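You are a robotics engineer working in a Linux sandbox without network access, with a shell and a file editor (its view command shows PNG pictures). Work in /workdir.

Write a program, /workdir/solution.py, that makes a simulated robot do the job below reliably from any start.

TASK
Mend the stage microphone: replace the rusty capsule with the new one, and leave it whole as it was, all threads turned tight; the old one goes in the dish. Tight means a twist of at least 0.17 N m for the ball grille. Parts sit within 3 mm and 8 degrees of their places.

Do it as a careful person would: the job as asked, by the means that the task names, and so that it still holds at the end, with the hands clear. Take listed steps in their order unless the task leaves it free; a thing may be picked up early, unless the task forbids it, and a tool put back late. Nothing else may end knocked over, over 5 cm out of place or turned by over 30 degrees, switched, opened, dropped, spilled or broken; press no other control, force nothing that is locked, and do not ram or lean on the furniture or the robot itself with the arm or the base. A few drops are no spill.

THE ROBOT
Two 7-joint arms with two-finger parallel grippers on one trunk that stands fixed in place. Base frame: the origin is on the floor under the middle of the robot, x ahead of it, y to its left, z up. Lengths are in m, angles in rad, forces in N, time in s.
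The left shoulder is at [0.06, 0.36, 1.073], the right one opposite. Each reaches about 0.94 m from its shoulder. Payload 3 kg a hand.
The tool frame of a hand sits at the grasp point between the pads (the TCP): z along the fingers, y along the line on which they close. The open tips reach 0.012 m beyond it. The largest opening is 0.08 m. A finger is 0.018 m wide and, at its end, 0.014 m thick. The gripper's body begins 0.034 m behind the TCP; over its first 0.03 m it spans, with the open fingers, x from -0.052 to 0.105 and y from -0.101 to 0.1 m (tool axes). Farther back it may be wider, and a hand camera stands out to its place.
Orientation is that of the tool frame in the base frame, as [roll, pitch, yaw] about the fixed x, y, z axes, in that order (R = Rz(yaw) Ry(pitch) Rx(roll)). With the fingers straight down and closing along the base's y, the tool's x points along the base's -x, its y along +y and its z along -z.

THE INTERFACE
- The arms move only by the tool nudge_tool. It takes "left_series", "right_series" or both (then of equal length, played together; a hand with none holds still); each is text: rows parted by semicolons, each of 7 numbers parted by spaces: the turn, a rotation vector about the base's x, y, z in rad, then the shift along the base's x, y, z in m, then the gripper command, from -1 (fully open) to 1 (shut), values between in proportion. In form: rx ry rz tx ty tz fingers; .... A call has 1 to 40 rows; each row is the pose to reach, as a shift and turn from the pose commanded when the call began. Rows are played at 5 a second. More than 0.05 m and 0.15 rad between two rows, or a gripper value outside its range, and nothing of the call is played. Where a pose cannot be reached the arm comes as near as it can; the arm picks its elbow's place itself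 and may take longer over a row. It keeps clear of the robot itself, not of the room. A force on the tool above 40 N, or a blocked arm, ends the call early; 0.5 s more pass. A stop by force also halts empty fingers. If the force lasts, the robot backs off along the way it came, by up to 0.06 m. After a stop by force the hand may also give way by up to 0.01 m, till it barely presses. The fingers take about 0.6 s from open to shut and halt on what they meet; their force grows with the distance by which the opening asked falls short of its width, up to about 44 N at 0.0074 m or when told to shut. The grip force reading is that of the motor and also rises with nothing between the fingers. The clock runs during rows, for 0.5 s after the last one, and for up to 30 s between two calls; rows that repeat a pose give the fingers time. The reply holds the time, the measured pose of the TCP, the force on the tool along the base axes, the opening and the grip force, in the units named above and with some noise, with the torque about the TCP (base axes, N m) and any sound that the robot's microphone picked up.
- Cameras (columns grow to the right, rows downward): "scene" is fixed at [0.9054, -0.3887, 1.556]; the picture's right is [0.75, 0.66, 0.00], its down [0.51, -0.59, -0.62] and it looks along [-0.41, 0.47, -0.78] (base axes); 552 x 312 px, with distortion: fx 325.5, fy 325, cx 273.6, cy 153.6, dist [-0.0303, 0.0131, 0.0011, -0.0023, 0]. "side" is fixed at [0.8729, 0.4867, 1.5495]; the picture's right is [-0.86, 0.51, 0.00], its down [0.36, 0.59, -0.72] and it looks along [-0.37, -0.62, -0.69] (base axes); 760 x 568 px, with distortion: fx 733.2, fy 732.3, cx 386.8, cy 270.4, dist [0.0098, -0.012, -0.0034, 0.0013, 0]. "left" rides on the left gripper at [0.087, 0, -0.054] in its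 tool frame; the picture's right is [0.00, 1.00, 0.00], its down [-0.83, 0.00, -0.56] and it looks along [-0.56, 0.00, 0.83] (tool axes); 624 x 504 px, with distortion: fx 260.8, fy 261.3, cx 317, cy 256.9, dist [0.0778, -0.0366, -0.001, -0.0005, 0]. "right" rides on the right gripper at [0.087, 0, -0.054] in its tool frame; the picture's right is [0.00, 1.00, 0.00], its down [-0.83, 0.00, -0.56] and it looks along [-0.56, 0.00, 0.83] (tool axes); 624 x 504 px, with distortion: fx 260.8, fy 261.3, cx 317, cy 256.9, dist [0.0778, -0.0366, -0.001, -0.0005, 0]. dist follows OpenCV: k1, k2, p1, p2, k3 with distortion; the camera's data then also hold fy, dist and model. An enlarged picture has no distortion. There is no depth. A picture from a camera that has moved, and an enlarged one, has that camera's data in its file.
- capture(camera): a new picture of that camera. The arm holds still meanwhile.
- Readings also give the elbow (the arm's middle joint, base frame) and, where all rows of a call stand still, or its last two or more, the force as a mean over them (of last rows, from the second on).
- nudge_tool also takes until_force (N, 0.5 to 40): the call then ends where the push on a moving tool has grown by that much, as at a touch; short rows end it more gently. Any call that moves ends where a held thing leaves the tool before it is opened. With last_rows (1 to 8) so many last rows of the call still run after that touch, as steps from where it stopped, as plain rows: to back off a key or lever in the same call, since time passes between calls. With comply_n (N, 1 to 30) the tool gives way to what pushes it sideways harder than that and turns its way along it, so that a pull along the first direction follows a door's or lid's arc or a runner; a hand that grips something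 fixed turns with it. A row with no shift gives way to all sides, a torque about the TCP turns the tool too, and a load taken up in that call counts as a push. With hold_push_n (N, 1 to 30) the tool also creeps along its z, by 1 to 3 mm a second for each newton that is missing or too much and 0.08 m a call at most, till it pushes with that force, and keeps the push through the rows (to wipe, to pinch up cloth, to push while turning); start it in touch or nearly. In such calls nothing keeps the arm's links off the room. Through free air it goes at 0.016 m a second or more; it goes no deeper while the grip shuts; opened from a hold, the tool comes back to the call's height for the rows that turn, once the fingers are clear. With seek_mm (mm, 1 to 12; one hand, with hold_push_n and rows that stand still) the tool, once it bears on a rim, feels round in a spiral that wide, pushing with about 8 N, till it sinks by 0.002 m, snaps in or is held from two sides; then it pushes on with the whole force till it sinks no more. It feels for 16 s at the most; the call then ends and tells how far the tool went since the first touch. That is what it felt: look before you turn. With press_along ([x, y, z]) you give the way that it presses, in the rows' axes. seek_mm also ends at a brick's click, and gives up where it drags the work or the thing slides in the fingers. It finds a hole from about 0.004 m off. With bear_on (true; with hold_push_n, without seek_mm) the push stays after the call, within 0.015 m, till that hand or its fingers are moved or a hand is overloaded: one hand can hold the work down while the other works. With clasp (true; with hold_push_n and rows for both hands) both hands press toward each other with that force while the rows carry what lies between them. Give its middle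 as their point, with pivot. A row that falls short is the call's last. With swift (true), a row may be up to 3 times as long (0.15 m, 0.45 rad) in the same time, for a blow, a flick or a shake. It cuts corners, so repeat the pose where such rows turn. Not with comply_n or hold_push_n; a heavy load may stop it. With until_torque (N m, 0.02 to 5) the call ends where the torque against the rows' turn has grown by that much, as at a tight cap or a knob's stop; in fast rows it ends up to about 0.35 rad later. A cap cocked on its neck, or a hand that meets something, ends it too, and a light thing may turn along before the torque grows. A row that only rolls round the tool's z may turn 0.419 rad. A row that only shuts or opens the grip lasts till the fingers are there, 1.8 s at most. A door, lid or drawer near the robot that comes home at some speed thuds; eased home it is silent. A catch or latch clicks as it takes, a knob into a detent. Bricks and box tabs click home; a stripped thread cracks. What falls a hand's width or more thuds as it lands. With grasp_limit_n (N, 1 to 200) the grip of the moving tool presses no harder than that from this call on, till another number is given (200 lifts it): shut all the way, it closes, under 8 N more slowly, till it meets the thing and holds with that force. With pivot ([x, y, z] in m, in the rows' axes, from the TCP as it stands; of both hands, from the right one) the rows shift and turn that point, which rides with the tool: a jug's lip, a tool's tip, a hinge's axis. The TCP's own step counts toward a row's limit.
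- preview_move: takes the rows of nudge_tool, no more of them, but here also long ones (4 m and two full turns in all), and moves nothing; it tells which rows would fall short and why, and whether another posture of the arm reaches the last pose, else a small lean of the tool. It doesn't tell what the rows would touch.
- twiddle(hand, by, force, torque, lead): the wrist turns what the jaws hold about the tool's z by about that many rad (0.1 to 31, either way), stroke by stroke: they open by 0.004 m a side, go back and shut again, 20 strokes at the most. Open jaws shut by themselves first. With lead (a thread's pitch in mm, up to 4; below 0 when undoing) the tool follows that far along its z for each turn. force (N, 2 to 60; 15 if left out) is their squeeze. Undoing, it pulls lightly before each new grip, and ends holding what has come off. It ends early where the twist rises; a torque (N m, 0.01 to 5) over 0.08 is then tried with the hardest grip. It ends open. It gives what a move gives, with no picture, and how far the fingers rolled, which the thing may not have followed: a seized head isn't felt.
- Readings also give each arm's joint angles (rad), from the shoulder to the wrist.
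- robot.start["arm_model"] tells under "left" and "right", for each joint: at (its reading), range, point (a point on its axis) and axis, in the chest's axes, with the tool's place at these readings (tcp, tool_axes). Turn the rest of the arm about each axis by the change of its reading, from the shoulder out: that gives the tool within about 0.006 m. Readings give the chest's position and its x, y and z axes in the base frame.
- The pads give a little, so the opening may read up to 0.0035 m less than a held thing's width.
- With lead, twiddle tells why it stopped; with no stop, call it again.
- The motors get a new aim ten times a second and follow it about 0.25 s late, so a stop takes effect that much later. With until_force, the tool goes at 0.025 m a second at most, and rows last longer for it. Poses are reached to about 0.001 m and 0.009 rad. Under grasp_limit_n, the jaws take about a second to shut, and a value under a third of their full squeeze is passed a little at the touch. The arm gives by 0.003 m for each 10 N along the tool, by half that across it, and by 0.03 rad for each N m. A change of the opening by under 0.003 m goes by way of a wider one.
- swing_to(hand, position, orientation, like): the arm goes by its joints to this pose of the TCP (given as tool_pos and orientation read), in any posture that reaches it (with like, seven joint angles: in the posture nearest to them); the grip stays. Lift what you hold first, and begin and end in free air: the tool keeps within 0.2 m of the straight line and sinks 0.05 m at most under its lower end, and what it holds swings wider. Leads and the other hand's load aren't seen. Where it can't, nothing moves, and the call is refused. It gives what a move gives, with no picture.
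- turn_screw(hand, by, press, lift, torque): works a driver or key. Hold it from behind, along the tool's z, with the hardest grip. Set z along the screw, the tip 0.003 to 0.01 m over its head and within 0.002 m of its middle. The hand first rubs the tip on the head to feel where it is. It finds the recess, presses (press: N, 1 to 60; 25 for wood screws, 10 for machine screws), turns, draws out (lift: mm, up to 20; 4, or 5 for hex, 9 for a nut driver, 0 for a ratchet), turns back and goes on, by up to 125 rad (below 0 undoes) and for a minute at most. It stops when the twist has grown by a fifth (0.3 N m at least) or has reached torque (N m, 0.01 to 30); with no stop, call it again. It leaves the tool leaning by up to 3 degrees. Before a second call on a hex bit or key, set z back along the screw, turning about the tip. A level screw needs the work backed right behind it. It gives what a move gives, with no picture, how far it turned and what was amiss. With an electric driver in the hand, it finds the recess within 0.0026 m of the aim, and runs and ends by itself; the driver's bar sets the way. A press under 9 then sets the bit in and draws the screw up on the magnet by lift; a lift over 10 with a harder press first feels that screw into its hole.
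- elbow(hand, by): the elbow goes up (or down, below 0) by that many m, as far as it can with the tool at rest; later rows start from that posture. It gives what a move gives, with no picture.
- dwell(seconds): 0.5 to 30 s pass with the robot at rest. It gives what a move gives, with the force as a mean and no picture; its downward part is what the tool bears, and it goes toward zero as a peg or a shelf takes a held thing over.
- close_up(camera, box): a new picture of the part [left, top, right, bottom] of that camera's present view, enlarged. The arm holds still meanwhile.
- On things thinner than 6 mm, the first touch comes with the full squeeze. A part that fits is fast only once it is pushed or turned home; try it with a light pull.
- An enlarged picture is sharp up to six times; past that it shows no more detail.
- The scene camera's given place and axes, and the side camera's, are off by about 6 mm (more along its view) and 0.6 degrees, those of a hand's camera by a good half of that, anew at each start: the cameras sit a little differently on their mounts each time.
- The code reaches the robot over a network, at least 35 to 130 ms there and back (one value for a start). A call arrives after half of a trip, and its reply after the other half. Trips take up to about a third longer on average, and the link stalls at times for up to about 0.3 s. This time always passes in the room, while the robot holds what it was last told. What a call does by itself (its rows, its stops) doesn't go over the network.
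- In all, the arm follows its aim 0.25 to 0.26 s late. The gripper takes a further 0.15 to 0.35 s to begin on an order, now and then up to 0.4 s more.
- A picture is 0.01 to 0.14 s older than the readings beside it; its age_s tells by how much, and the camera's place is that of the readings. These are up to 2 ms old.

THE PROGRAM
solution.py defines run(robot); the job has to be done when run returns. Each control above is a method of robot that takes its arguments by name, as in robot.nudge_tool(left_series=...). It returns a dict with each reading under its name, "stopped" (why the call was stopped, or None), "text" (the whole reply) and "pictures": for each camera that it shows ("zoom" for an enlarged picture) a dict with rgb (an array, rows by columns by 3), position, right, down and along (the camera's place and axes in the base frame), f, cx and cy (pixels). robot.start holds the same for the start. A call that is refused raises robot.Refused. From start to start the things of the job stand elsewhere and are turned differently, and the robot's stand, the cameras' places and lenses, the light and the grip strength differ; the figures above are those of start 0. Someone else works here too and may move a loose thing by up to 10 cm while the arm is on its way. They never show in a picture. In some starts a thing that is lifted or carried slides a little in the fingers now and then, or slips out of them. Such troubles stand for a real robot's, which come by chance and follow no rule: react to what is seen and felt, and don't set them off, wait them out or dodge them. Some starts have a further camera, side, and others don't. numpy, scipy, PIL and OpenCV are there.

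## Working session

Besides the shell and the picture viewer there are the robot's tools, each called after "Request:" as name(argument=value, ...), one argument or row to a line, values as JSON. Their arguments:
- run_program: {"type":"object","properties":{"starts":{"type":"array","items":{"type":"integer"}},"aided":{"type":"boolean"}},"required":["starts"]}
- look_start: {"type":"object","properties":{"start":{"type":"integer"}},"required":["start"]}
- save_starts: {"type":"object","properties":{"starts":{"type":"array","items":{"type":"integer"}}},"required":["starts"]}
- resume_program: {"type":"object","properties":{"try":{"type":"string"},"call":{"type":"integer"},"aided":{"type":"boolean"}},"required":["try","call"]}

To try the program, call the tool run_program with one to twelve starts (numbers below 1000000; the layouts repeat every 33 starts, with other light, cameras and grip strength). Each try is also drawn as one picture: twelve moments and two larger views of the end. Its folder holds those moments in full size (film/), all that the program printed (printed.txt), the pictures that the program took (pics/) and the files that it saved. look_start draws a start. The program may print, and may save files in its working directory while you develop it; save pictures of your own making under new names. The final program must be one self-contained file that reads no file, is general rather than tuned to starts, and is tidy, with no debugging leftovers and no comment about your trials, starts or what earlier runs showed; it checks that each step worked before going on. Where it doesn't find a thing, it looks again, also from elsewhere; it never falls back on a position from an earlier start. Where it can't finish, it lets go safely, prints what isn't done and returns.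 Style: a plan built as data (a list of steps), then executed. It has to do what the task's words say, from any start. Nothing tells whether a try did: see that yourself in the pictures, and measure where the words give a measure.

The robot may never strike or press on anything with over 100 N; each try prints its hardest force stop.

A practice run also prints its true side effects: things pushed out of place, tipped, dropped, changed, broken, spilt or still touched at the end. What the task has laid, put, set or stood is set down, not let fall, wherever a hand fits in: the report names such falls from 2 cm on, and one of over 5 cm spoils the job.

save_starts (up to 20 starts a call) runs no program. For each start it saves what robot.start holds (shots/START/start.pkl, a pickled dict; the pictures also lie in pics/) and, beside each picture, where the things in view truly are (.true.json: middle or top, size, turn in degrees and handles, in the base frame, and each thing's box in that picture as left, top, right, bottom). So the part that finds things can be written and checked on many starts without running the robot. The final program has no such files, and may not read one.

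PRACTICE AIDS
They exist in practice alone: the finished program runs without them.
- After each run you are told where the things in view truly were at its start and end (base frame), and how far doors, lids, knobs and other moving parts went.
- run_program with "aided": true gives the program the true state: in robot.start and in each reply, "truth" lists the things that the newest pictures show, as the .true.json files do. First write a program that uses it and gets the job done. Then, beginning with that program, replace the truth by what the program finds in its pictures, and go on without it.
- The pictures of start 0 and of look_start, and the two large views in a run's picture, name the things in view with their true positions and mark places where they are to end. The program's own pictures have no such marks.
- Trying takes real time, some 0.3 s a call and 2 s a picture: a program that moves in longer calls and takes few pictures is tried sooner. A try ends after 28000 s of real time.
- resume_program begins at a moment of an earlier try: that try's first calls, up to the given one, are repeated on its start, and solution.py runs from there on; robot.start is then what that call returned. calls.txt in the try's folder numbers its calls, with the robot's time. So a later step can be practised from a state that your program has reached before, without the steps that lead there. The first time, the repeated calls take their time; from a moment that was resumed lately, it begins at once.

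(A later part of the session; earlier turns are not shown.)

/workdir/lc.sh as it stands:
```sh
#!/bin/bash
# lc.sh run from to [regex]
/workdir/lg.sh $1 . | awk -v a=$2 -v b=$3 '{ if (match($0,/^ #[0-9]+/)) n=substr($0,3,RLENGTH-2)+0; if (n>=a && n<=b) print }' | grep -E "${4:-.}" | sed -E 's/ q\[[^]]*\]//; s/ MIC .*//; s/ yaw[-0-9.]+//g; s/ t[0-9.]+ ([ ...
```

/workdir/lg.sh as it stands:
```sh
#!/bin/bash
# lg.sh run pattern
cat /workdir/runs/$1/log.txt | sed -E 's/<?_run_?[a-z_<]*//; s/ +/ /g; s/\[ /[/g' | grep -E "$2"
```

```bash
cd /workdir && for a in "17 113 122" "19 113 122" "18 114 122" "22 66 73" "22 109 120"; do set -- $a; echo == $1; ./lc.sh 022_start$1 $2 $3 | grep -v '^ fit.*q[0-9.]* $\|view'; done
```

```text
== 17
 #113 l travel<inspect<pick<fetch<mount n17 p[750. 139.5 835.9] err[0.08 0.36 -2.54] F[0.3 -0.3 -0.2] Mz-0.03 w0.0403
 MEASURE inspect<pick<fetch<mount new capsule [743.8 138.55 766.05] z749.8 tilt0.6 TRUE [744. 139. 766.] z0.75 tilt0
 #115 l move<pick<fetch<mount n15 p[744. 139. 775.1] err[0.24 0.46 0.35] F[1. -0.3 1.1] Mz0.02 w0.0403 {'until_force': 4}
 #116 l shut<pick<fetch<mount n1 p[743.9 139. 775. ] err[0.08 0.34 0.16] F[-0.4 -0.5 -0.7] Mz0.06 w0.0233 {'grasp_limit_n': 20}
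 #117 l move<lift<pick<fetch<mount n9 p[743.7 139.7 794.7] err[-0.12 1.04 -0.14] F[-0.7 -0.6 -0.9] Mz-0.02 w0.0233 [744. 139. 786.] z0.77 tilt0
 MEASURE measure_load<lift<pick<fetch<mount new capsule [743.28 138.77 785.74] z769.4 tilt0.2 TRUE [744. 139. 786.] z0.769 tilt0
 >> nudge_tool stopped in row 7 (left hand): the held thing left the tool; the commanded pose is now the measured one
 #120 l open<play<travel<inspect<feel_onto_seat<<gen n1 p[744.6 139.5 972.4] err[-0.6 -0.5 -2.3] F[-0.9 -0.4 0.5] Mz-0.01 w0.0402
 #120 l travel<inspect<feel_onto_seat<<genexpr><moun n13 p[744.6 139.5 972.4] err[-40.9 -117.72 -1.6 ] F[-0.9 -0.4 0.5] Mz-0.01 w0.0402
PRINT While trying to plug the new capsule in: the new capsule has slipped out of the fingers.
 #121 l travel<park<survey n15 p[461.5 329.4 1203.8] err[1.4 -0.7 0.7] F[0. 0.4 0.6] Mz-0.02 w0.0402
== 19
 #113 l travel<inspect<pick<fetch<mount n4 p[721.2 128.7 836.4] err[0.26 0.79 -1.25] F[1.1 -0.2 -0.3] Mz-0.02 w0.0403
 MEASURE inspect<pick<fetch<mount new capsule [718.04 120.67 766.03] z749.7 tilt0.6 TRUE [717. 120. 766.] z0.75 tilt0
 #115 l move<pick<fetch<mount n15 p[718.3 120.1 774.4] err[0.28 -0.53 -0.33] F[-0.1 0.3 0.4] Mz-0.05 w0.0403 {'until_force': 4}
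 #116 l shut<pick<fetch<mount n1 p[718.7 120.9 774.7] err[0.61 0.4 0.05] F[0.5 0.7 0. ] Mz-0.03 w0.0234 {'grasp_limit_n': 20}
 #117 l move<lift<pick<fetch<mount n9 p[719.2 121.1 795.1] err[1.11 0.6 0.45] F[0. 0.1 0.1] Mz0.0 w0.0234 [719. 120. 787.] z0.77 tilt0
 MEASURE measure_load<lift<pick<fetch<mount new capsule [719.63 120.43 786.48] z770.2 tilt0.1 TRUE [719. 120. 787.] z0.77 tilt0
 >> nudge_tool stopped in row 8 (left hand): the held thing left the tool; the commanded pose is now the measured one
 #120 l open<play<travel<inspect<feel_onto_seat<<gen n1 p[718.4 126.4 997.3] err[0.4 0.3 -0.6] F[-0.9 0.3 -0.9] Mz-0.02 w0.0401
 #120 l travel<inspect<feel_onto_seat<<genexpr><moun n20 p[718.4 126.4 997.3] err[4.69 -110.2 23.3 ] F[-0.9 0.3 -0.9] Mz-0.02 w0.0401
PRINT While trying to plug the new capsule in: the new capsule has slipped out of the fingers.
 #121 l travel<park<survey n18 p[459.2 330. 1202.1] err[-0.8 0.1 -0.9] F[0.3 0. 0. ] Mz0.0 w0.0401
== 18
 #114 l travel<inspect<pick<fetch<mount n16 p[703.9 -15.5 832.8] err[-0.66 1.23 -1.93] F[-0.2 0.4 -0.2] Mz-0.03 w0.0401
 MEASURE inspect<pick<fetch<mount new capsule [706.75 -19.55 765.94] z749.6 tilt0.2 TRUE [706. -20. 766.] z0.75 tilt0
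 #116 l move<pick<fetch<mount n14 p[707.2 -19.3 775.2] err[0.46 0.25 0.56] F[0.3 0.4 0.1] Mz0.0 w0.0401 {'until_force': 4}
 #117 l shut<pick<fetch<mount n1 p[707.2 -19.3 775.2] err[0.35 0.19 0.42] F[0. 0. 0.1] Mz0.05 w0.0234 {'grasp_limit_n': 20}
 #118 l move<lift<pick<fetch<mount n9 p[706.9 -18.8 795.2] err[0.05 0.69 0.42] F[0.5 -0.4 -0.1] Mz-0.02 w0.0228 [706. -18. 775.] z0.758 tilt0
 MEASURE measure_load<lift<pick<fetch<mount new capsule [706.77 -17.78 774.44] z758.1 tilt0.4 TRUE [706. -18. 775.] z0.758 tilt0
 >> nudge_tool stopped in row 5 (left hand): the force on the tool changed by as much as was asked; the commanded pose now lies on the row's line, as far along as the tool got
 #120 l move<lift<pick<fetch<mount n10 p[706.8 -19.9 787.2] err[-0.05 -0.41 15.42] F[1. 0.1 -0.4] Mz-0.01 w0.0228 {'until_force': 4} [706. -20. 767.] z0.75 tilt0
 #121 l open<let_go<lift<pick<fetch<mount n1 p[706.8 -19.9 787.2] err[-0.06 -0.53 0. ] F[-0.1 0. -0.2] Mz-0.02 w0.0399
 #122 l move<let_go<lift<pick<fetch<mount n6 p[706.7 -19. 831.1] err[-0.16 0.37 -1.1 ] F[0.2 0.8 -0.5] Mz0.02 w0.0399
PRINT While trying to plug the new capsule in: the new capsule is sliding out of the fingers.
== 22
 MEASURE inspect<pick<fetch<set_aside ball grille [820.99 279.15 910.4 ] z883.4 tilt0.8 TRUE [820. 279. 910.] z0.883 tilt0
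 #67 l move<pick<fetch<set_aside n15 p[821. 279.4 907.4] err[0.02 0.25 -0. ] F[0. 1.3 0.8] Mz-0.01 w0.0684 {'until_force': 4}
 #68 l shut<pick<fetch<set_aside n1 p[821.2 279.5 907.7] err[0.21 0.28 0.3 ] F[-0.3 0.4 0.9] Mz-0.02 w0.0505 {'grasp_limit_n': 25}
 #69 l move<lift<pick<fetch<set_aside n18 p[819.9 279. 953.4] err[-1.09 -0.22 -0. ] F[0. -0.7 -1.5] Mz0.0 w0.0498 [820. 278. 947.] z0.92 tilt0
 MEASURE measure_load<lift<pick<fetch<set_aside ball grille [820.99 277.9 946.6 ] z919.6 tilt1.0 TRUE [820. 278. 947.] z0.92 tilt0
 >> nudge_tool stopped in row 13 (left hand): the force on the tool changed by as much as was asked; the commanded pose now lies on the row's line, as far along as the tool got
 #71 l move<lift<pick<fetch<set_aside n19 p[820.6 279.6 921.7] err[-0.39 0.38 17.3 ] F[0.3 -0.4 -0.4] Mz-0.04 w0.0498 {'until_force': 4} [821. 279. 915.] z0.888 tilt0
 #72 l open<let_go<lift<pick<fetch<set_aside n1 p[820.7 279.5 921.8] err[-0.12 0.2 0.1 ] F[-0.5 0.4 0.8] Mz0.02 w0.0677
 #73 l move<let_go<lift<pick<fetch<set_aside n6 p[819.8 277.7 967.8] err[-1.02 -1.6 1.1 ] F[0. -0.4 0.1] Mz0.0 w0.0677
PRINT While trying to set the grille aside: the ball grille is sliding out of the fingers.
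== 22
 #109 l open<pick<fetch<discard n1 p[696.8 198.5 820.2] err[-0.2 0.25 0.28] F[0.2 0.1 -0.2] Mz0.01 w0.0404
 #110 l travel<inspect<pick<fetch<discard n12 p[807.1 277.9 966.7] err[-3.08 -0.25 1.89] F[0.3 -0.3 0.2] Mz0.01 w0.0404
 MEASURE inspect<pick<fetch<discard rusty capsule [821.8 278.36 896.01] z879.7 tilt0.5 TRUE [820. 279. 897.] z0.88 tilt0
 #112 l move<pick<fetch<discard n15 p[822.8 278.8 904.3] err[1.04 0.42 -0.41] F[0.9 0.3 0.1] Mz0.01 w0.0404 {'until_force': 4}
 #113 l shut<pick<fetch<discard n1 p[823.1 278.8 904.2] err[1.08 0.32 -0.41] F[0.5 -0.9 0.3] Mz-0.03 w0.0233 {'grasp_limit_n': 20}
 #114 l move<lift<pick<fetch<discard n8 p[822.2 278.3 922. ] err[0.18 -0.18 0.39] F[-1.3 -0.3 0.4] Mz0.01 w0.0233 [820. 278. 914.] z0.898 tilt0
 MEASURE measure_load<lift<pick<fetch<discard rusty capsule [820.92 277.97 914.25] z897.9 tilt0.5 TRUE [820. 278. 914.] z0.898 tilt0
 #116 l travel<inspect<lift<pick<fetch<discard n6 p[807.8 277.9 970.6] err[0.69 -0.56 -2.13] F[-0.2 -0.4 -0.6] Mz-0.02 w0.0233 [805. 278. 963.] z0.946 tilt0
 MEASURE inspect<lift<pick<fetch<discard brass socket [821.61 278.55 888.97] z889.0 tilt0.0 TRUE [820. 279. 820.] z0.75 tilt0
 >> nudge_tool heard: thud | stopped in row 11 (left hand): the held thing left the tool; the commanded pose is now the measured one
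 #119 l open<play<travel<discard n1 p[762.8 24.1 971. ] err[0. 0. 0.2] F[-0.2 0.5 0.1] Mz-0.01 w0.04
 #119 l travel<discard n11 p[762.8 24.1 971. ] err[-0.04 -0.47 -0.1 ] F[-0.2 0.5 0.1] Mz-0.01 w0.04
PRINT While trying to put the rusty capsule in the dish: the rusty capsule has slipped out of the fingers.
 #120 l travel<park<survey n16 p[461.4 331.3 1202.8] err[1.4 1.2 -0.2] F[-1.1 0.2 0. ] Mz0.0 w0.04
```

```bash
cd /workdir && ls && cat src/a_geom.py src/b_vision.py
```

```text
base.py
build.sh
dv.py
e1.py
e2.py
e3.py
e4.py
e5.py
e6.py
e7.py
e8.py
e9.py
e_.py
ed.py
errs.py
inhand.py
lc.sh
lg.sh
lib_dev.py
micmove.py
mont.py
pics
runs
shots
solution.py
src
src_v1
start0
t_a.py
t_aff.py
t_b.py
t_cal.py
t_col.py
t_dim.py
t_dim2.py
t_dim3.py
t_fit.py
t_hand.py
t_map.py
v
vis0.py
"""Replaces the rusty capsule of a stage microphone with a new one.

The microphone stands loose on the desk. From the top it is a stack of a screwed-on ball grille, a
foam liner and the capsule, which plugs into a brass socket. All of them are round, so the hand
cameras measure each one by fitting its outline. PLAN, at the end of the file, lists the steps.
Lengths are in m, angles in rad, forces in N.
"""
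from contextlib import suppress
from dataclasses import dataclass
from functools import cached_property
from typing import Callable, NamedTuple

import cv2
import numpy as np
from scipy import ndimage
from scipy.optimize import least_squares, minimize
from scipy.spatial import ConvexHull
from scipy.spatial.transform import Rotation


class Trouble(Exception):
    """Something did not go as it should; the step may be tried again."""


# ------------------------------------------------------------------------------------- geometry

UP = np.array([0.0, 0.0, 1.0])
FINGERS_DOWN = np.diag([-1.0, 1.0, -1.0])


def length(vector):
    return np.linalg.norm(vector, axis=-1)


def unit(vector):
    return vector / np.maximum(length(vector), 1e-12)[..., None]


def turn(rotation_vector):
    return Rotation.from_rotvec(rotation_vector).as_matrix()


def turn_vector(matrix):
    return Rotation.from_matrix(matrix).as_rotvec()


def angle_between(a, b):
    return np.arctan2(length(np.cross(a, b)), a @ b)


def swing(a, b):
    """Rotation vector of the shortest turn from direction a to direction b."""
    return unit(np.cross(a, b)) * angle_between(a, b)


def heading(angle):
    return np.array([np.cos(angle), np.sin(angle), 0.0])


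def bearing(start, end):
    return np.arctan2(end[1] - start[1], end[0] - start[0])


def at_height(point, z):
    return np.array([point[0], point[1], z])


def level_distance(a, b):
    return length(a[..., :2] - b[..., :2])


def frame_about(axis):
    """Axes with z along the given one and y level."""
    y = unit(np.cross(UP, axis)) if abs(axis[2]) < 0.999999 else np.array([0.0, 1.0, 0.0])
    x = unit(np.cross(y, axis))
    return np.column_stack([x, np.cross(axis, x), axis])


def circle(radius, height=0.0, count=96):
    angles = np.linspace(0, 2 * np.pi, count, endpoint=False)
    return np.column_stack([radius * np.cos(angles), radius * np.sin(angles), np.full(count, height)])


class Pose(NamedTuple):
    """Where a round part is: the middle of its lower end, and the direction to its top."""
    foot: np.ndarray
    axis: np.ndarray = UP

    def at(self, height):
        return self.foot + height * self.axis

    def place(self, points):
        return self.foot + points @ frame_about(self.axis).T

    @property
    def tilt(self):
        return angle_between(self.axis, UP)


class Frame(NamedTuple):
    """Place and axes of a tool or a camera."""
    origin: np.ndarray
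    axes: np.ndarray

    def outward(self, points):
        return self.origin + points @ self.axes.T

    def inward(self, points):
        return (points - self.origin) @ self.axes

    def shifted(self, shift):
        return Frame(self.origin + shift, self.axes)


# ------------------------------------------------------------------------------------- pictures

class View:
    """A picture with its camera. `mount` corrects the camera's given place and axes, and `neutral`
    is the tint that grey things have in it."""

    def __init__(self, picture, mount, neutral, tool):
        self.picture, self.mount, self.neutral, self.tool = picture, mount, neutral, tool
        axes = np.column_stack([picture[key] for key in ("right", "down", "along")])
        given = Frame(np.asarray(picture["position"], float), turn(turn_vector(axes)))
        self.camera = Frame(given.outward(mount[:3]), given.axes @ turn(mount[3:]))
        self.focal = np.array([picture["f"], picture.get("fy", picture["f"])])
        self.centre = np.array([picture["cx"], picture["cy"]])

    def remounted(self, change):
        return View(self.picture, self.mount + change, self.neutral, self.tool)

    def project(self, points):
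        local = self.camera.inward(points)
        flat = np.clip(local[..., :2] / np.maximum(local[..., 2:], 1e-3), -9, 9)
        x, y = flat[..., 0], flat[..., 1]
        k1, k2, p1, p2, k3 = self.picture.get("dist", np.zeros(5))
        r2 = np.minimum(x * x + y * y, 2.6)
        radial = 1 + r2 * (k1 + r2 * (k2 + r2 * k3))
        bent = [x * radial + 2 * p1 * x * y + p2 * (r2 + 2 * x * x),
                y * radial + 2 * p2 * x * y + p1 * (r2 + 2 * y * y)]
        return np.stack(bent, axis=-1) * self.focal + self.centre

    def rays(self, pixels):
        """Directions through pixels of an enlarged picture, which has no distortion."""
        flat = (pixels - self.centre) / self.focal
        return unit(np.concatenate([flat, np.ones_like(flat[..., :1])], axis=-1)) @ self.camera.axes.T

    def scale(self, point):
        """Pixels to the metre at that point."""
        return self.focal[0] / max(self.camera.inward(point)[2], 0.03)

    def read(self, image, points):
        return sample(image, self.project(points))

    @cached_property
    def log_rgb(self):
        return np.log(cv2.GaussianBlur(np.asarray(self.picture["rgb"], np.float32), (0, 0), 0.8) + 6)

    @cached_property
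    def brightness(self):
        return self.log_rgb.mean(axis=2)

    @cached_property
    def tint(self):
        """Log ratios of red and of blue to green; shade hardly changes them."""
        return (self.log_rgb[..., [0, 2]] - self.log_rgb[..., [1]] - self.neutral).astype(np.float32)


def sample(image, pixels):
    """The image at an array of pixel places; zero outside of it."""
    grid = pixels.astype(np.float32).reshape(-1, pixels.shape[-2], 2)
    values = cv2.remap(np.asarray(image, np.float32), grid, None, cv2.INTER_LINEAR)
    return values.reshape(pixels.shape[:-1] + image.shape[2:])


def ramp(values, zero, one):
    return np.clip((values - zero) / (one - zero), 0, 1)


def disc(radius):
    size = 2 * max(1, round(radius)) + 1
    return cv2.getStructuringElement(cv2.MORPH_ELLIPSE, (size, size))


def tinted(red, blue):
    """A test, from 0 to 1 for each pixel, for a tint within these two ranges."""
    def likeness(view, _scale=None):
        low, high = np.transpose([red, blue])
        return ramp(np.minimum(view.tint - low, high - view.tint).min(axis=2), -0.05, 0.05)
    return likeness


def meshed(view, scale):
    """The same for wire mesh: bright and dark side by side, or from afar just a light grey."""
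    if scale < 1500:
        return ramp(view.brightness - desk_colour(view)[0], 0.3, 0.8) * (length(view.tint) < 0.3)
    cell = disc(0.002 * scale)
    bright = cv2.morphologyEx(view.brightness, cv2.MORPH_CLOSE, cell)
    dark = cv2.morphologyEx(view.brightness, cv2.MORPH_OPEN, cell)
    return ramp(bright - dark, 0.12, 0.45)


# ---------------------------------------------------------------------------------------- parts

@dataclass(frozen=True, eq=False)
class Part:
    name: str
    likeness: Callable      # how its pixels look
    profile: tuple          # radius and height over its foot along the body that looks like that
    seat: float             # height of its foot over the desk when it is in its place
    entry: float = 0.0      # how far over that place it first meets the microphone
    play: float = 0.0       # how far over that place it may stay when it is merely put on
    grip: float = 0.0       # height over its foot at which it is held
    squeeze: float = 0.0

    @cached_property
    def radius(self):
        return max(radius for radius, _ in self.profile)

    @cached_property
    def height(self):
        return self.profile[-1][1]

    @cached_property
    def middle(self):
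        return (self.profile[0][1] + self.height) / 2

    @cached_property
    def points(self):
        return np.vstack([circle(radius, height) for radius, height in self.profile])

    def centred(self, point, axis=UP):
        return Pose(point - self.middle * axis, axis)


def can_profile(radius, bottom, top, rounding):
    arc = np.linspace(0, np.pi / 2, 5)
    return ((radius, bottom), *zip(radius - rounding * (1 - np.cos(arc)), top - rounding * (1 - np.sin(arc))))


def ball_profile(radius, middle):
    arc = np.linspace(0, np.pi, 41)
    return tuple(zip(radius * np.sin(arc), middle - radius * np.cos(arc)))


CAPSULE = dict(profile=can_profile(0.012, 0.009, 0.0326, 0.0006), seat=0.130, entry=0.009, play=0.002,
               grip=0.025, squeeze=20)
VENT_RING, VENT_SIZE = circle(0.007, 0.0329, 96), 0.0026
VENTS = VENT_RING[::12].copy()
NEW = Part("new capsule", tinted(red=(-9, -0.2), blue=(0.2, 9)), **CAPSULE)
RUSTY = Part("rusty capsule", tinted(red=(0.2, 0.65), blue=(-0.7, -0.03)), **CAPSULE)
LINER = Part("foam liner", tinted(red=(-0.2, 0.2), blue=(-9, -0.45)), can_profile(0.0148, 0.0, 0.0291, 0.001),
             seat=0.139, entry=0.024, play=0.002, grip=0.017, squeeze=15)
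GRILLE = Part("ball grille", meshed, ball_profile(0.026, 0.028),
              seat=0.130, entry=0.038, play=0.0055, grip=0.024, squeeze=25)
SOCKET = Part("brass socket", tinted(red=(0.05, 0.6), blue=(-9, -0.8)), ((0.015, 0.0),), seat=0.139)


# -------------------------------------------------------------------------------- outline fitting

class Fit(NamedTuple):
    pose: Pose
    quality: float          # share of the outline that lies on an edge of the part's colour
    remount: np.ndarray


def outline(part, frame, view, count=120):
    """Points of the part, in its own axes, along its outline in the view, and the outward normals."""
    pixels = view.project(frame.outward(part.points))
    hull = ConvexHull(pixels, qhull_options="QJ").vertices
    loop = np.append(hull, hull[0])
    sides = np.diff(pixels[loop], axis=0)
    along = np.append(0, np.cumsum(length(sides)))
    spots = (np.arange(count) + 0.5) / count * along[-1]
    points = np.column_stack([np.interp(spots, along, column) for column in part.points[loop].T])
    normals = unit(sides[np.searchsorted(along, spots) - 1])[:, ::-1] * [1, -1]
    in_tool = view.tool.inward(frame.outward(points))
    clear_of_pads = (np.abs(in_tool[:, [0, 2]]).max(axis=1) > 0.012) | (np.abs(in_tool[:, 1]) < 0.85 * part.radius)
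    return points[clear_of_pads], normals[clear_of_pads]


def edges_near(view, likeness, pixels, normals, reach):
    """Along each normal, the sharpest edge at which the part's colour ends; whether that is within
    the picture; and whether it is a clear edge with that colour on its inner side."""
    steps = np.arange(-reach - 8, reach + 8, 0.25)
    lines = pixels[:, None] + steps[:, None] * normals[:, None]
    like, colours = sample(likeness, lines), sample(view.log_rgb, lines)
    ending = -25 * ndimage.gaussian_filter1d(like, 10, axis=1, order=1)
    sharpness = length(ndimage.gaussian_filter1d(np.exp(colours), 3, axis=1, order=1))
    best = np.argmax(np.maximum(ending, 0.02) * sharpness * (np.abs(steps) <= reach), axis=1)
    inner, edge, outer = ((np.arange(len(pixels)), best + shift) for shift in (-16, 0, 16))
    clear = (ending[edge] > 0.2) | (like[inner] > 0.5) & (length(colours[inner] - colours[outer]) > 0.3)
    return lines[edge], colours[outer].min(axis=1) > 1, clear


def fit_outline(part, views, guess, away=0.03, lift=0.02, tilt=0.3, calibrate=False):
    """The pose whose outline lies best on the edges in the views. `away`, `lift` and `tilt` tell how
    uncertain the guess is in distance, height and direction; `calibrate` frees the camera's mount too."""
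    middle, axes = guess.at(part.middle), frame_about(guess.axis)
    ways = turn(bearing(views[0].camera.origin, middle) * UP)
    spread = np.array([away, 0.03, lift] + [tilt] * 3 + [0.5] + ([0.003] * 3 + [0.006] * 3) * calibrate)
    scales = [view.scale(middle) for view in views]
    likenesses = [part.likeness(view, scale) for view, scale in zip(views, scales)]

    def unpack(state):
        change = state * spread
        turned = turn(change[3:6]) @ axes
        frame = Frame(middle + ways @ change[:3] - part.middle * turned[:, 2], turned)
        return frame, change[6], [view.remounted(change[7:]) for view in views] if calibrate else views

    def misses(state, matches):
        frame, swell, seen = unpack(state)
        return np.concatenate([(((view.project(frame.outward(points)) - edges) * normals).sum(axis=1) + swell)
                               / max(0.7, 0.00012 * scale)
                               for view, scale, (points, normals, edges) in zip(seen, scales, matches)])

    def costs(state, matches):
        miss = misses(state, matches)
        return np.concatenate([0.5 * np.sign(miss) * np.sqrt(np.log1p(miss ** 2)), state])

    state = np.zeros(len(spread))
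    for reach in (0.005, 0.003, 0.0015, 0.0008, 0.0008):
        frame, _, seen = unpack(state)
        matches, coloured, count = [], [], 0
        for view, likeness, scale in zip(seen, likenesses, scales):
            points, normals = outline(part, frame, view)
            pixels = view.project(frame.outward(points))
            edges, framed, ends = edges_near(view, likeness, pixels, normals, max(5, reach * scale))
            matches.append((points[framed], normals[framed], edges[framed]))
            coloured.extend(ends[framed])
            count += len(points)
        state = least_squares(costs, state, args=(matches,), max_nfev=15).x
    frame = unpack(state)[0]
    hits = (np.abs(misses(state, matches)) < 2.5) & np.array(coloured, bool)
    return Fit(Pose(frame.origin, frame.axes[:, 2]), hits.sum() / max(count, 1), (state * spread)[7:])


def shift_onto_colour(part, view, guess):
    """The guess, moved level to where the picture shows a patch of the part's colour and size."""
    middle, shrink = guess.at(part.middle), 4
    scale = view.scale(middle)
    likeness = cv2.resize(part.likeness(view, scale).astype(np.float32), None,
                          fx=1 / shrink, fy=1 / shrink, interpolation=cv2.INTER_AREA)
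    corners = np.clip((view.project(guess.place(part.points)) - view.project(middle)) / shrink, -150, 150)
    border = 0.004 * scale / shrink
    half = int(np.abs(corners).max() + border + 2)
    inside = np.zeros((2 * half + 1,) * 2, np.float32)
    cv2.fillConvexPoly(inside, cv2.convexHull(np.int32(np.round(corners + half))), 1)
    around = cv2.dilate(inside, disc(border)) - inside
    if part is SOCKET:
        inside -= cv2.erode(inside, disc(border))
    match = cv2.filter2D(likeness, -1, inside / inside.sum() - 0.8 * around / around.sum(),
                         borderType=cv2.BORDER_CONSTANT)
    ray = view.rays((np.array(cv2.minMaxLoc(match)[3]) + 0.5) * shrink - 0.5)
    eye = view.camera.origin
    distance = (middle[2] - eye[2]) / ray[2] if ray[2] < -0.4 else length(middle - eye)
    return part.centred(eye + distance * ray, guess.axis)


def mesh_axis(view, pose):
    """The grille's axis, from its wires: each runs either around the axis or toward it."""
    middle, eye = pose.at(GRILLE.middle), view.camera.origin
    rows, columns = np.mgrid[:view.brightness.shape[0]:3, :view.brightness.shape[1]:3].reshape(2, -1)
    pixels = np.column_stack([columns, rows]).astype(float)
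    slopes = np.stack([cv2.Scharr(view.brightness, -1, *way)[rows, columns] for way in ((1, 0), (0, 1))], -1)
    rays = view.rays(pixels)
    off_middle = length(np.cross(rays, middle - eye))
    chosen = np.argsort(-length(slopes) * (off_middle < 0.85 * GRILLE.radius))[:1200]
    chosen = chosen[off_middle[chosen] < 0.85 * GRILLE.radius]
    rays, pixels, slopes = rays[chosen], pixels[chosen], slopes[chosen]
    depth = rays @ (middle - eye) - np.sqrt(GRILLE.radius ** 2 - off_middle[chosen] ** 2)
    normals = unit(eye + depth[:, None] * rays - middle)
    wires = unit(np.cross(normals, np.cross(rays, view.rays(pixels + unit(slopes)[:, ::-1] * [1, -1]))))
    across = np.cross(normals, wires)

    def disorder(axes):
        return -np.exp(2 * np.cos(4 * np.arctan2(axes @ across.T, axes @ wires.T))).sum(axis=-1)

    trials = np.vstack([circle(np.sin(tilt), np.cos(tilt), 72) for tilt in np.linspace(0, np.pi / 2, 19)])
    axis = unit(minimize(disorder, trials[np.argmin(disorder(trials))], method="Powell").x)
    return axis if axis[2] > 0 else -axis



def vents_pose(view, pose):
    """The new capsule's pose from the ring of vents in its top, or None where they don't all show."""
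    size = VENT_SIZE * view.scale(pose.at(NEW.height))
    paint = 2 * view.log_rgb[..., 2] - view.log_rgb[..., 0]
    gaps = cv2.morphologyEx(paint, cv2.MORPH_BLACKHAT, np.ones((1, 2 * int(size) + 1), np.uint8))
    _, _, boxes, spots = cv2.connectedComponentsWithStats(np.uint8(gaps > 0.15 + 0.4 * cv2.dilate(gaps, disc(3))))
    spots = spots[np.abs(boxes[:, 2:4].max(axis=1) / size - 1) < 0.3]
    if size < 12 or len(spots) < len(VENTS):
        return None
    off_ring = length(spots[:, None] - view.project(pose.place(VENT_RING))).min(axis=1)
    spots = spots[np.argsort(off_ring)[:len(VENTS)]]
    spots = spots[np.argsort(np.arctan2(*(spots - spots.mean(axis=0)).T))]
    _, rotation, shift = cv2.solvePnP(VENTS, (spots - view.centre) / view.focal, np.eye(3), None)
    found = Frame(view.camera.outward(shift.ravel()), view.camera.axes @ turn(rotation.ravel()))
    agree = length(view.project(found.outward(VENTS)) - spots).max() < 0.06 * size
    return Pose(found.origin, found.axes[:, 2]) if agree else None
```

```bash
cd /workdir && cat src/c_map.py src/d_arm.py
```

```text
# ------------------------------------------------------------------------------- maps of the desk

DESK = 0.75
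CELL = 0.003
GRID = np.stack(np.meshgrid(np.arange(0.35, 1.15, CELL), np.arange(-0.45, 0.75, CELL), [DESK],
                            indexing="ij"), axis=-1)[:, :, 0]
STAND_RADIUS, STAND_HEIGHT = 0.058, 0.010
DISH_RADIUS, DISH_HEIGHT, DISH_FLOOR, DISH_AREA = 0.047, 0.022, 0.004, 0.013
DISH_RED = tinted(red=(0.6, 9), blue=(-0.7, 0.2))


def cell_of(points):
    index = np.round((points[..., :2] - GRID[0, 0, :2]) / CELL).astype(int)
    return tuple(np.moveaxis(np.clip(index, 0, np.array(GRID.shape[:2]) - 1), -1, 0))


def from_above(view, image, height=0.0):
    """The image of a hand camera as a map of the level at that height, without the hand itself."""
    fingers_begin = int(view.centre[1] + 0.22 * view.focal[1])
    return view.read(image[:fingers_begin], GRID + height * UP)


def desk_colour(view):
    """Brightness and tint of the desk, which is the commonest dark thing in the view."""
    brightness, tint = from_above(view, view.brightness), from_above(view, view.tint)
    dark = (brightness > 1) & (brightness < np.percentile(brightness[brightness > 1], 60))
    return np.median(brightness[dark]), np.median(tint[dark], axis=0)


def bare_pixels(view):
    brightness, tint = desk_colour(view)
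    return (view.brightness < brightness + 0.5) & (length(cv2.blur(view.tint, (3, 3)) - tint) < 0.22)


def clutter_heights(views):
    """For each cell, the lowest height at which some view sees past it onto the bare desk."""
    heights = np.full(GRID.shape[:2], 0.25)
    bare = [bare_pixels(view) for view in views]
    for height in np.linspace(0.48, 0, 13) ** 2:
        heights[sum(from_above(view, mask, height) > 0.9 for view, mask in zip(views, bare)) > 0] = height
    return ndimage.median_filter(heights, 3)


def peaks(score, least, count=3):
    """The places of the highest summits of a map."""
    rows, columns = np.nonzero((score == ndimage.maximum_filter(score, 15)) & (score > least))
    best = np.argsort(-score[rows, columns])[:count]
    return list(GRID[rows[best], columns[best]])


def patch_score(likeness, inner, outer):
    """How well a patch fills a circle of the inner radius about each cell and ends at the outer one."""
    reach = int(outer / CELL) + 3
    distance = CELL * np.hypot(*np.mgrid[-reach:reach + 1, -reach:reach + 1])
    inside, around = distance < inner, (distance > outer) & (distance < reach * CELL)
    return cv2.filter2D(likeness, -1, inside / inside.sum() - around / around.sum())


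def part_score(part, views):
    maps = [from_above(view, part.likeness(view, view.scale(at_height(view.tool.origin, DESK))), part.middle)
            for view in views]
    return np.max([patch_score(likeness, part.radius, 1.6 * part.radius) for likeness in maps], axis=0)


def stand_score(views):
    """How well each cell is the middle of a light disc as large as the microphone's stand."""
    reach = int(STAND_RADIUS / CELL) + 2
    offsets = CELL * np.moveaxis(np.mgrid[-reach:reach + 1, -reach:reach + 1], 0, -1)
    rim = np.abs(length(offsets) - STAND_RADIUS) < CELL
    inward = -unit(offsets) * (rim / rim.sum())[..., None]
    scores = []
    for view in views:
        slope = np.dstack(np.gradient(from_above(view, view.brightness, STAND_HEIGHT)))
        slope /= length(slope)[..., None] + 0.05
        scores.append(sum(cv2.filter2D(slope[..., k], -1, inward[..., k]) for k in (0, 1)))
    return np.max(scores, axis=0)


def dish_in(views):
    """The middle of the dish's floor, or None."""
    red = np.max([from_above(view, DISH_RED(view), DISH_HEIGHT / 2) for view in views], axis=0) > 0.5
    solid = ndimage.binary_opening(ndimage.binary_closing(red, disc(4)), disc(5))
    patches = ndimage.label(solid)[0]
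    for place in peaks(patch_score(solid.astype(np.float32), DISH_RADIUS, 1.7 * DISH_RADIUS), 0.5):
        patch = solid & (patches == patches[cell_of(place)])
        if 0.7 < patch.sum() * CELL ** 2 / DISH_AREA < 1.5:
            return GRID[patch].mean(axis=0) + DISH_FLOOR * UP
    return None


# ----------------------------------------------------------------------------------------- arms

WRIST_BACK, WRIST_ASIDE, WRIST_REACH = 0.207, 0.088, 0.708
TRAVEL_HEIGHT = DESK + 0.215    # for the lowest point of a hand and its load
GIVE = 0.0006                   # how far the arm yields for each newton along the tool
ROLL_RANGE = 2.55               # either way from the middle of the last joint's range


def box_points(xs, ys, zs, spacing=0.012):
    sides = [np.linspace(low, high, int((high - low) / spacing) + 2) for low, high in (xs, ys, zs)]
    return np.stack(np.meshgrid(*sides), axis=-1).reshape(-1, 3)


def hand_points(opening):
    """Points that fill the fingers, the gripper, its camera and the wrist, in the tool's axes."""
    half = opening / 2
    finger = np.vstack([box_points((-0.009, 0.009), (half, half + 0.014), (-0.012, 0.011), 0.006),
                        box_points((-0.011, 0.011), (half, half + 0.027), (-0.034, -0.015))])
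    return np.vstack([finger, finger * [1, -1, 1],
                      box_points((-0.022, 0.022), (-0.101, 0.101), (-0.105, -0.034), 0.02),
                      box_points((-0.052, 0.11), (-0.015, 0.015), (-0.08, -0.042), 0.02),
                      box_points((-0.05, 0.05), (-0.05, 0.05), (-0.26, -0.105), 0.03)])


def opening_for(part):
    return 2 * part.radius + 0.016


def tool_for(in_hand, pose, axes):
    """The tool frame, as near to these axes as can be, that brings a held part to that pose."""
    axes = turn(swing(axes @ in_hand.axis, pose.axis)) @ axes
    return Frame(pose.foot - axes @ in_hand.foot, axes)


class Arm:
    """One arm with its gripper and its camera."""

    def __init__(self, robot, side):
        self.robot, self.side, self.readings = robot, side, robot.start
        model = robot.start["arm_model"][side]
        self.shoulder = np.add(robot.start["chest position"], model["point"][0])
        self.roll_sense = np.sign(np.dot(model["axis"][6], np.array(model["tool_axes"])[2]))
        self.roll_middle = np.mean(model["range"][6])
        self.aim, self.fingers = self.tool, -1.0
        self.mount, self.neutral, self.calibrated = np.zeros(6), None, False
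        self.load = self.in_hand = None

    def call(self, control, **arguments):
        try:
            return getattr(self.robot, control)(**arguments)
        except self.robot.Refused as refusal:
            raise Trouble(f"the robot refused a call ({refusal})") from refusal

    def reading(self, name):
        return np.array(self.readings[f"{self.side}_{name}"])

    @property
    def tool(self):
        return Frame(self.reading("tool_pos"), Rotation.from_euler("xyz", self.reading("orientation")).as_matrix())

    @property
    def load_pose(self):
        return Pose(self.tool.outward(self.in_hand.foot), self.tool.axes @ self.in_hand.axis)

    @property
    def rolled(self):
        """How far the last joint has turned the tool about its z from the middle of its range."""
        return self.roll_sense * (self.reading("joint angles")[6] - self.roll_middle)

    # Seeing

    def look(self):
        picture = self.call("capture", camera=self.side)["pictures"][self.side]
        if self.neutral is None:
            self.neutral = desk_colour(View(picture, self.mount, np.zeros(2), self.tool))[1]
        return View(picture, self.mount, self.neutral, self.tool)

    def close_up(self, point, radius):
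        """An enlarged picture of what lies within that radius of the point."""
        first = self.robot.start
        first_tool = Frame(np.array(first[f"{self.side}_tool_pos"]),
                           Rotation.from_euler("xyz", first[f"{self.side}_orientation"]).as_matrix())
        wide = View(first["pictures"][self.side], self.mount, self.neutral, first_tool)
        point = first_tool.outward(self.tool.inward(point))
        middle, half = wide.project(point), max(radius * wide.scale(point), 30)
        size = wide.picture["rgb"].shape[1::-1]
        if not np.all((middle > 5) & (middle < np.subtract(size, 5))):
            raise Trouble("the place to look at is outside the picture")
        box = np.clip([middle - half, middle + half], 0, size).round().astype(int).ravel().tolist()
        picture = self.call("close_up", camera=self.side, box=box)["pictures"]["zoom"]
        return View(picture, self.mount, self.neutral, self.tool)

    # Reach

    def bearing(self, point):
        return bearing(self.shoulder, point)

    def lean_and_yaw(self, frame):
        """The frame as a turn about the vertical, within the last joint's range, and then a lean."""
        lean = swing(-UP, frame.axes[:, 2])
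        yaw = turn_vector(turn(-lean) @ frame.axes @ FINGERS_DOWN)[2]
        middle = self.middle_yaw(frame.origin)
        return lean, middle + (yaw - middle + np.pi) % (2 * np.pi) - np.pi

    def middle_yaw(self, point):
        return self.bearing(point) - self.roll_sense * self.roll_middle

    def overreach(self, frame):
        """By how much the wrist would be too far from the shoulder."""
        along = frame.axes[:, 2]
        flange = frame.origin - WRIST_BACK * along - self.shoulder
        return length(flange - WRIST_ASIDE * unit(flange - (flange @ along) * along)) - WRIST_REACH

    def drawn_in(self, frame):
        return frame.shifted(-1.1 * max(self.overreach(frame), 0) * heading(self.bearing(frame.origin)))

    def between(self, start, goal, stride, turn_stride=0.14):
        (lean0, yaw0), (lean1, yaw1) = self.lean_and_yaw(start), self.lean_and_yaw(goal)
        count = max(length(goal.origin - start.origin) / stride,
                    (length(lean1 - lean0) + abs(yaw1 - yaw0)) / turn_stride)
        return [Frame(start.origin + share * (goal.origin - start.origin),
                      turn(lean0 + share * (lean1 - lean0)) @ turn((yaw0 + share * (yaw1 - yaw0)) * UP) @ FINGERS_DOWN)
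                for share in np.linspace(0, 1, int(count) + 2)[1:]]

    def overhead(self, frame):
        lowest = min((hand_points(0.08) @ frame.axes[2]).min(), -0.03)
        return self.drawn_in(frame.shifted(max(TRAVEL_HEIGHT - lowest - frame.origin[2], 0) * UP))

    def can_reach(self, goal):
        stops = [self.aim, self.overhead(self.aim), self.overhead(goal), goal]
        frames = [frame for leg in zip(stops, stops[1:]) for frame in self.between(*leg, 0.15, 0.4)]
        return "every row is in reach" in self.robot.preview_move(**self.series(self.rows(frames)))["text"]

    # Moving

    def rows(self, frames):
        return [[*turn_vector(frame.axes @ self.aim.axes.T), *(frame.origin - self.aim.origin)] for frame in frames]

    def series(self, rows):
        text = "; ".join(" ".join(f"{value:.5f}" for value in [*row, self.fingers]) for row in rows)
        return {f"{self.side}_series": text}

    def play(self, rows, **options):
        """Plays the rows; tells whether the force or torque given in the options ended them."""
        self.readings = self.call("nudge_tool", **self.series(rows), **options)
        stopped = self.readings["stopped"] or ""
        self.update_aim(np.array(rows[-1], float), stopped, options.get("hold_push_n", 0))
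        if self.load and self.reading("width") < 1.2 * self.load.radius:
            lost = self.load
            self.open(opening_for(lost))
            raise Trouble(f"the {lost.name} has slipped out of the fingers")
        if stopped and "asked" not in stopped and np.any(rows):
            raise Trouble(f"the {self.side} arm was {stopped}")
        return bool(stopped)

    def update_aim(self, row, stopped, push):
        """Keeps track of the commanded pose: rows count from it, but it isn't reported."""
        rotation, shift, tool = row[:3], row[3:], self.tool
        if push or (stopped and "asked" not in stopped) or "out of reach" in self.readings["text"]:
            self.aim = tool.shifted(GIVE * push * tool.axes[:, 2])
            return
        if stopped:
            shift = unit(shift) * (unit(shift) @ (tool.origin - self.aim.origin))
        aim = Frame(self.aim.origin + shift, tool.axes if stopped else turn(rotation) @ self.aim.axes)
        trust = 0.25 * (length(shift) > 0.01 and length(self.reading("force")) < 2)
        self.aim = Frame(aim.origin + trust * (tool.origin - aim.origin),
                         turn(trust * turn_vector(tool.axes @ aim.axes.T)) @ aim.axes)

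    def follow(self, frames, **options):
        frames = frames + frames[-1:] * 2
        for first in range(0, len(frames), 20):
            if self.play(self.rows(frames[first:first + 20]), **options):
                return True
        return False

    def move(self, goal, stride=0.04, **options):
        return self.follow(self.between(self.aim, goal, stride), **options)

    def travel(self, goal):
        """Up, across over everything on the desk, and down."""
        stops = [self.aim, self.overhead(self.aim), self.overhead(goal), goal]
        self.follow([frame for leg in zip(stops, stops[1:]) for frame in self.between(*leg, 0.04)])
        if length(self.tool.origin - goal.origin) > 0.01:
            raise Trouble(f"the {self.side} arm did not get to its goal")

    def roll(self, angle, stride=0.4, **options):
        angles = np.linspace(0, angle, int(abs(angle) / stride) + 2)[1:]
        return self.play([[*(step * self.aim.axes[:, 2]), 0, 0, 0] for step in [*angles, angle]], **options)

    def hold(self, part, pose):
        self.load, self.in_hand = part, Pose(self.tool.inward(pose.foot), pose.axis @ self.tool.axes)

    def open(self, width):
        self.load, self.fingers = None, 1 - width / 0.04
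        self.play([[0] * 6])

    def shut(self, part, force):
        self.fingers = 1.0
        self.play([[0] * 6], grasp_limit_n=force)
        if abs(self.reading("width") - 2 * part.radius + 0.001) > 0.004:
            self.open(opening_for(part))
            raise Trouble(f"the fingers did not close on the {part.name}")
```

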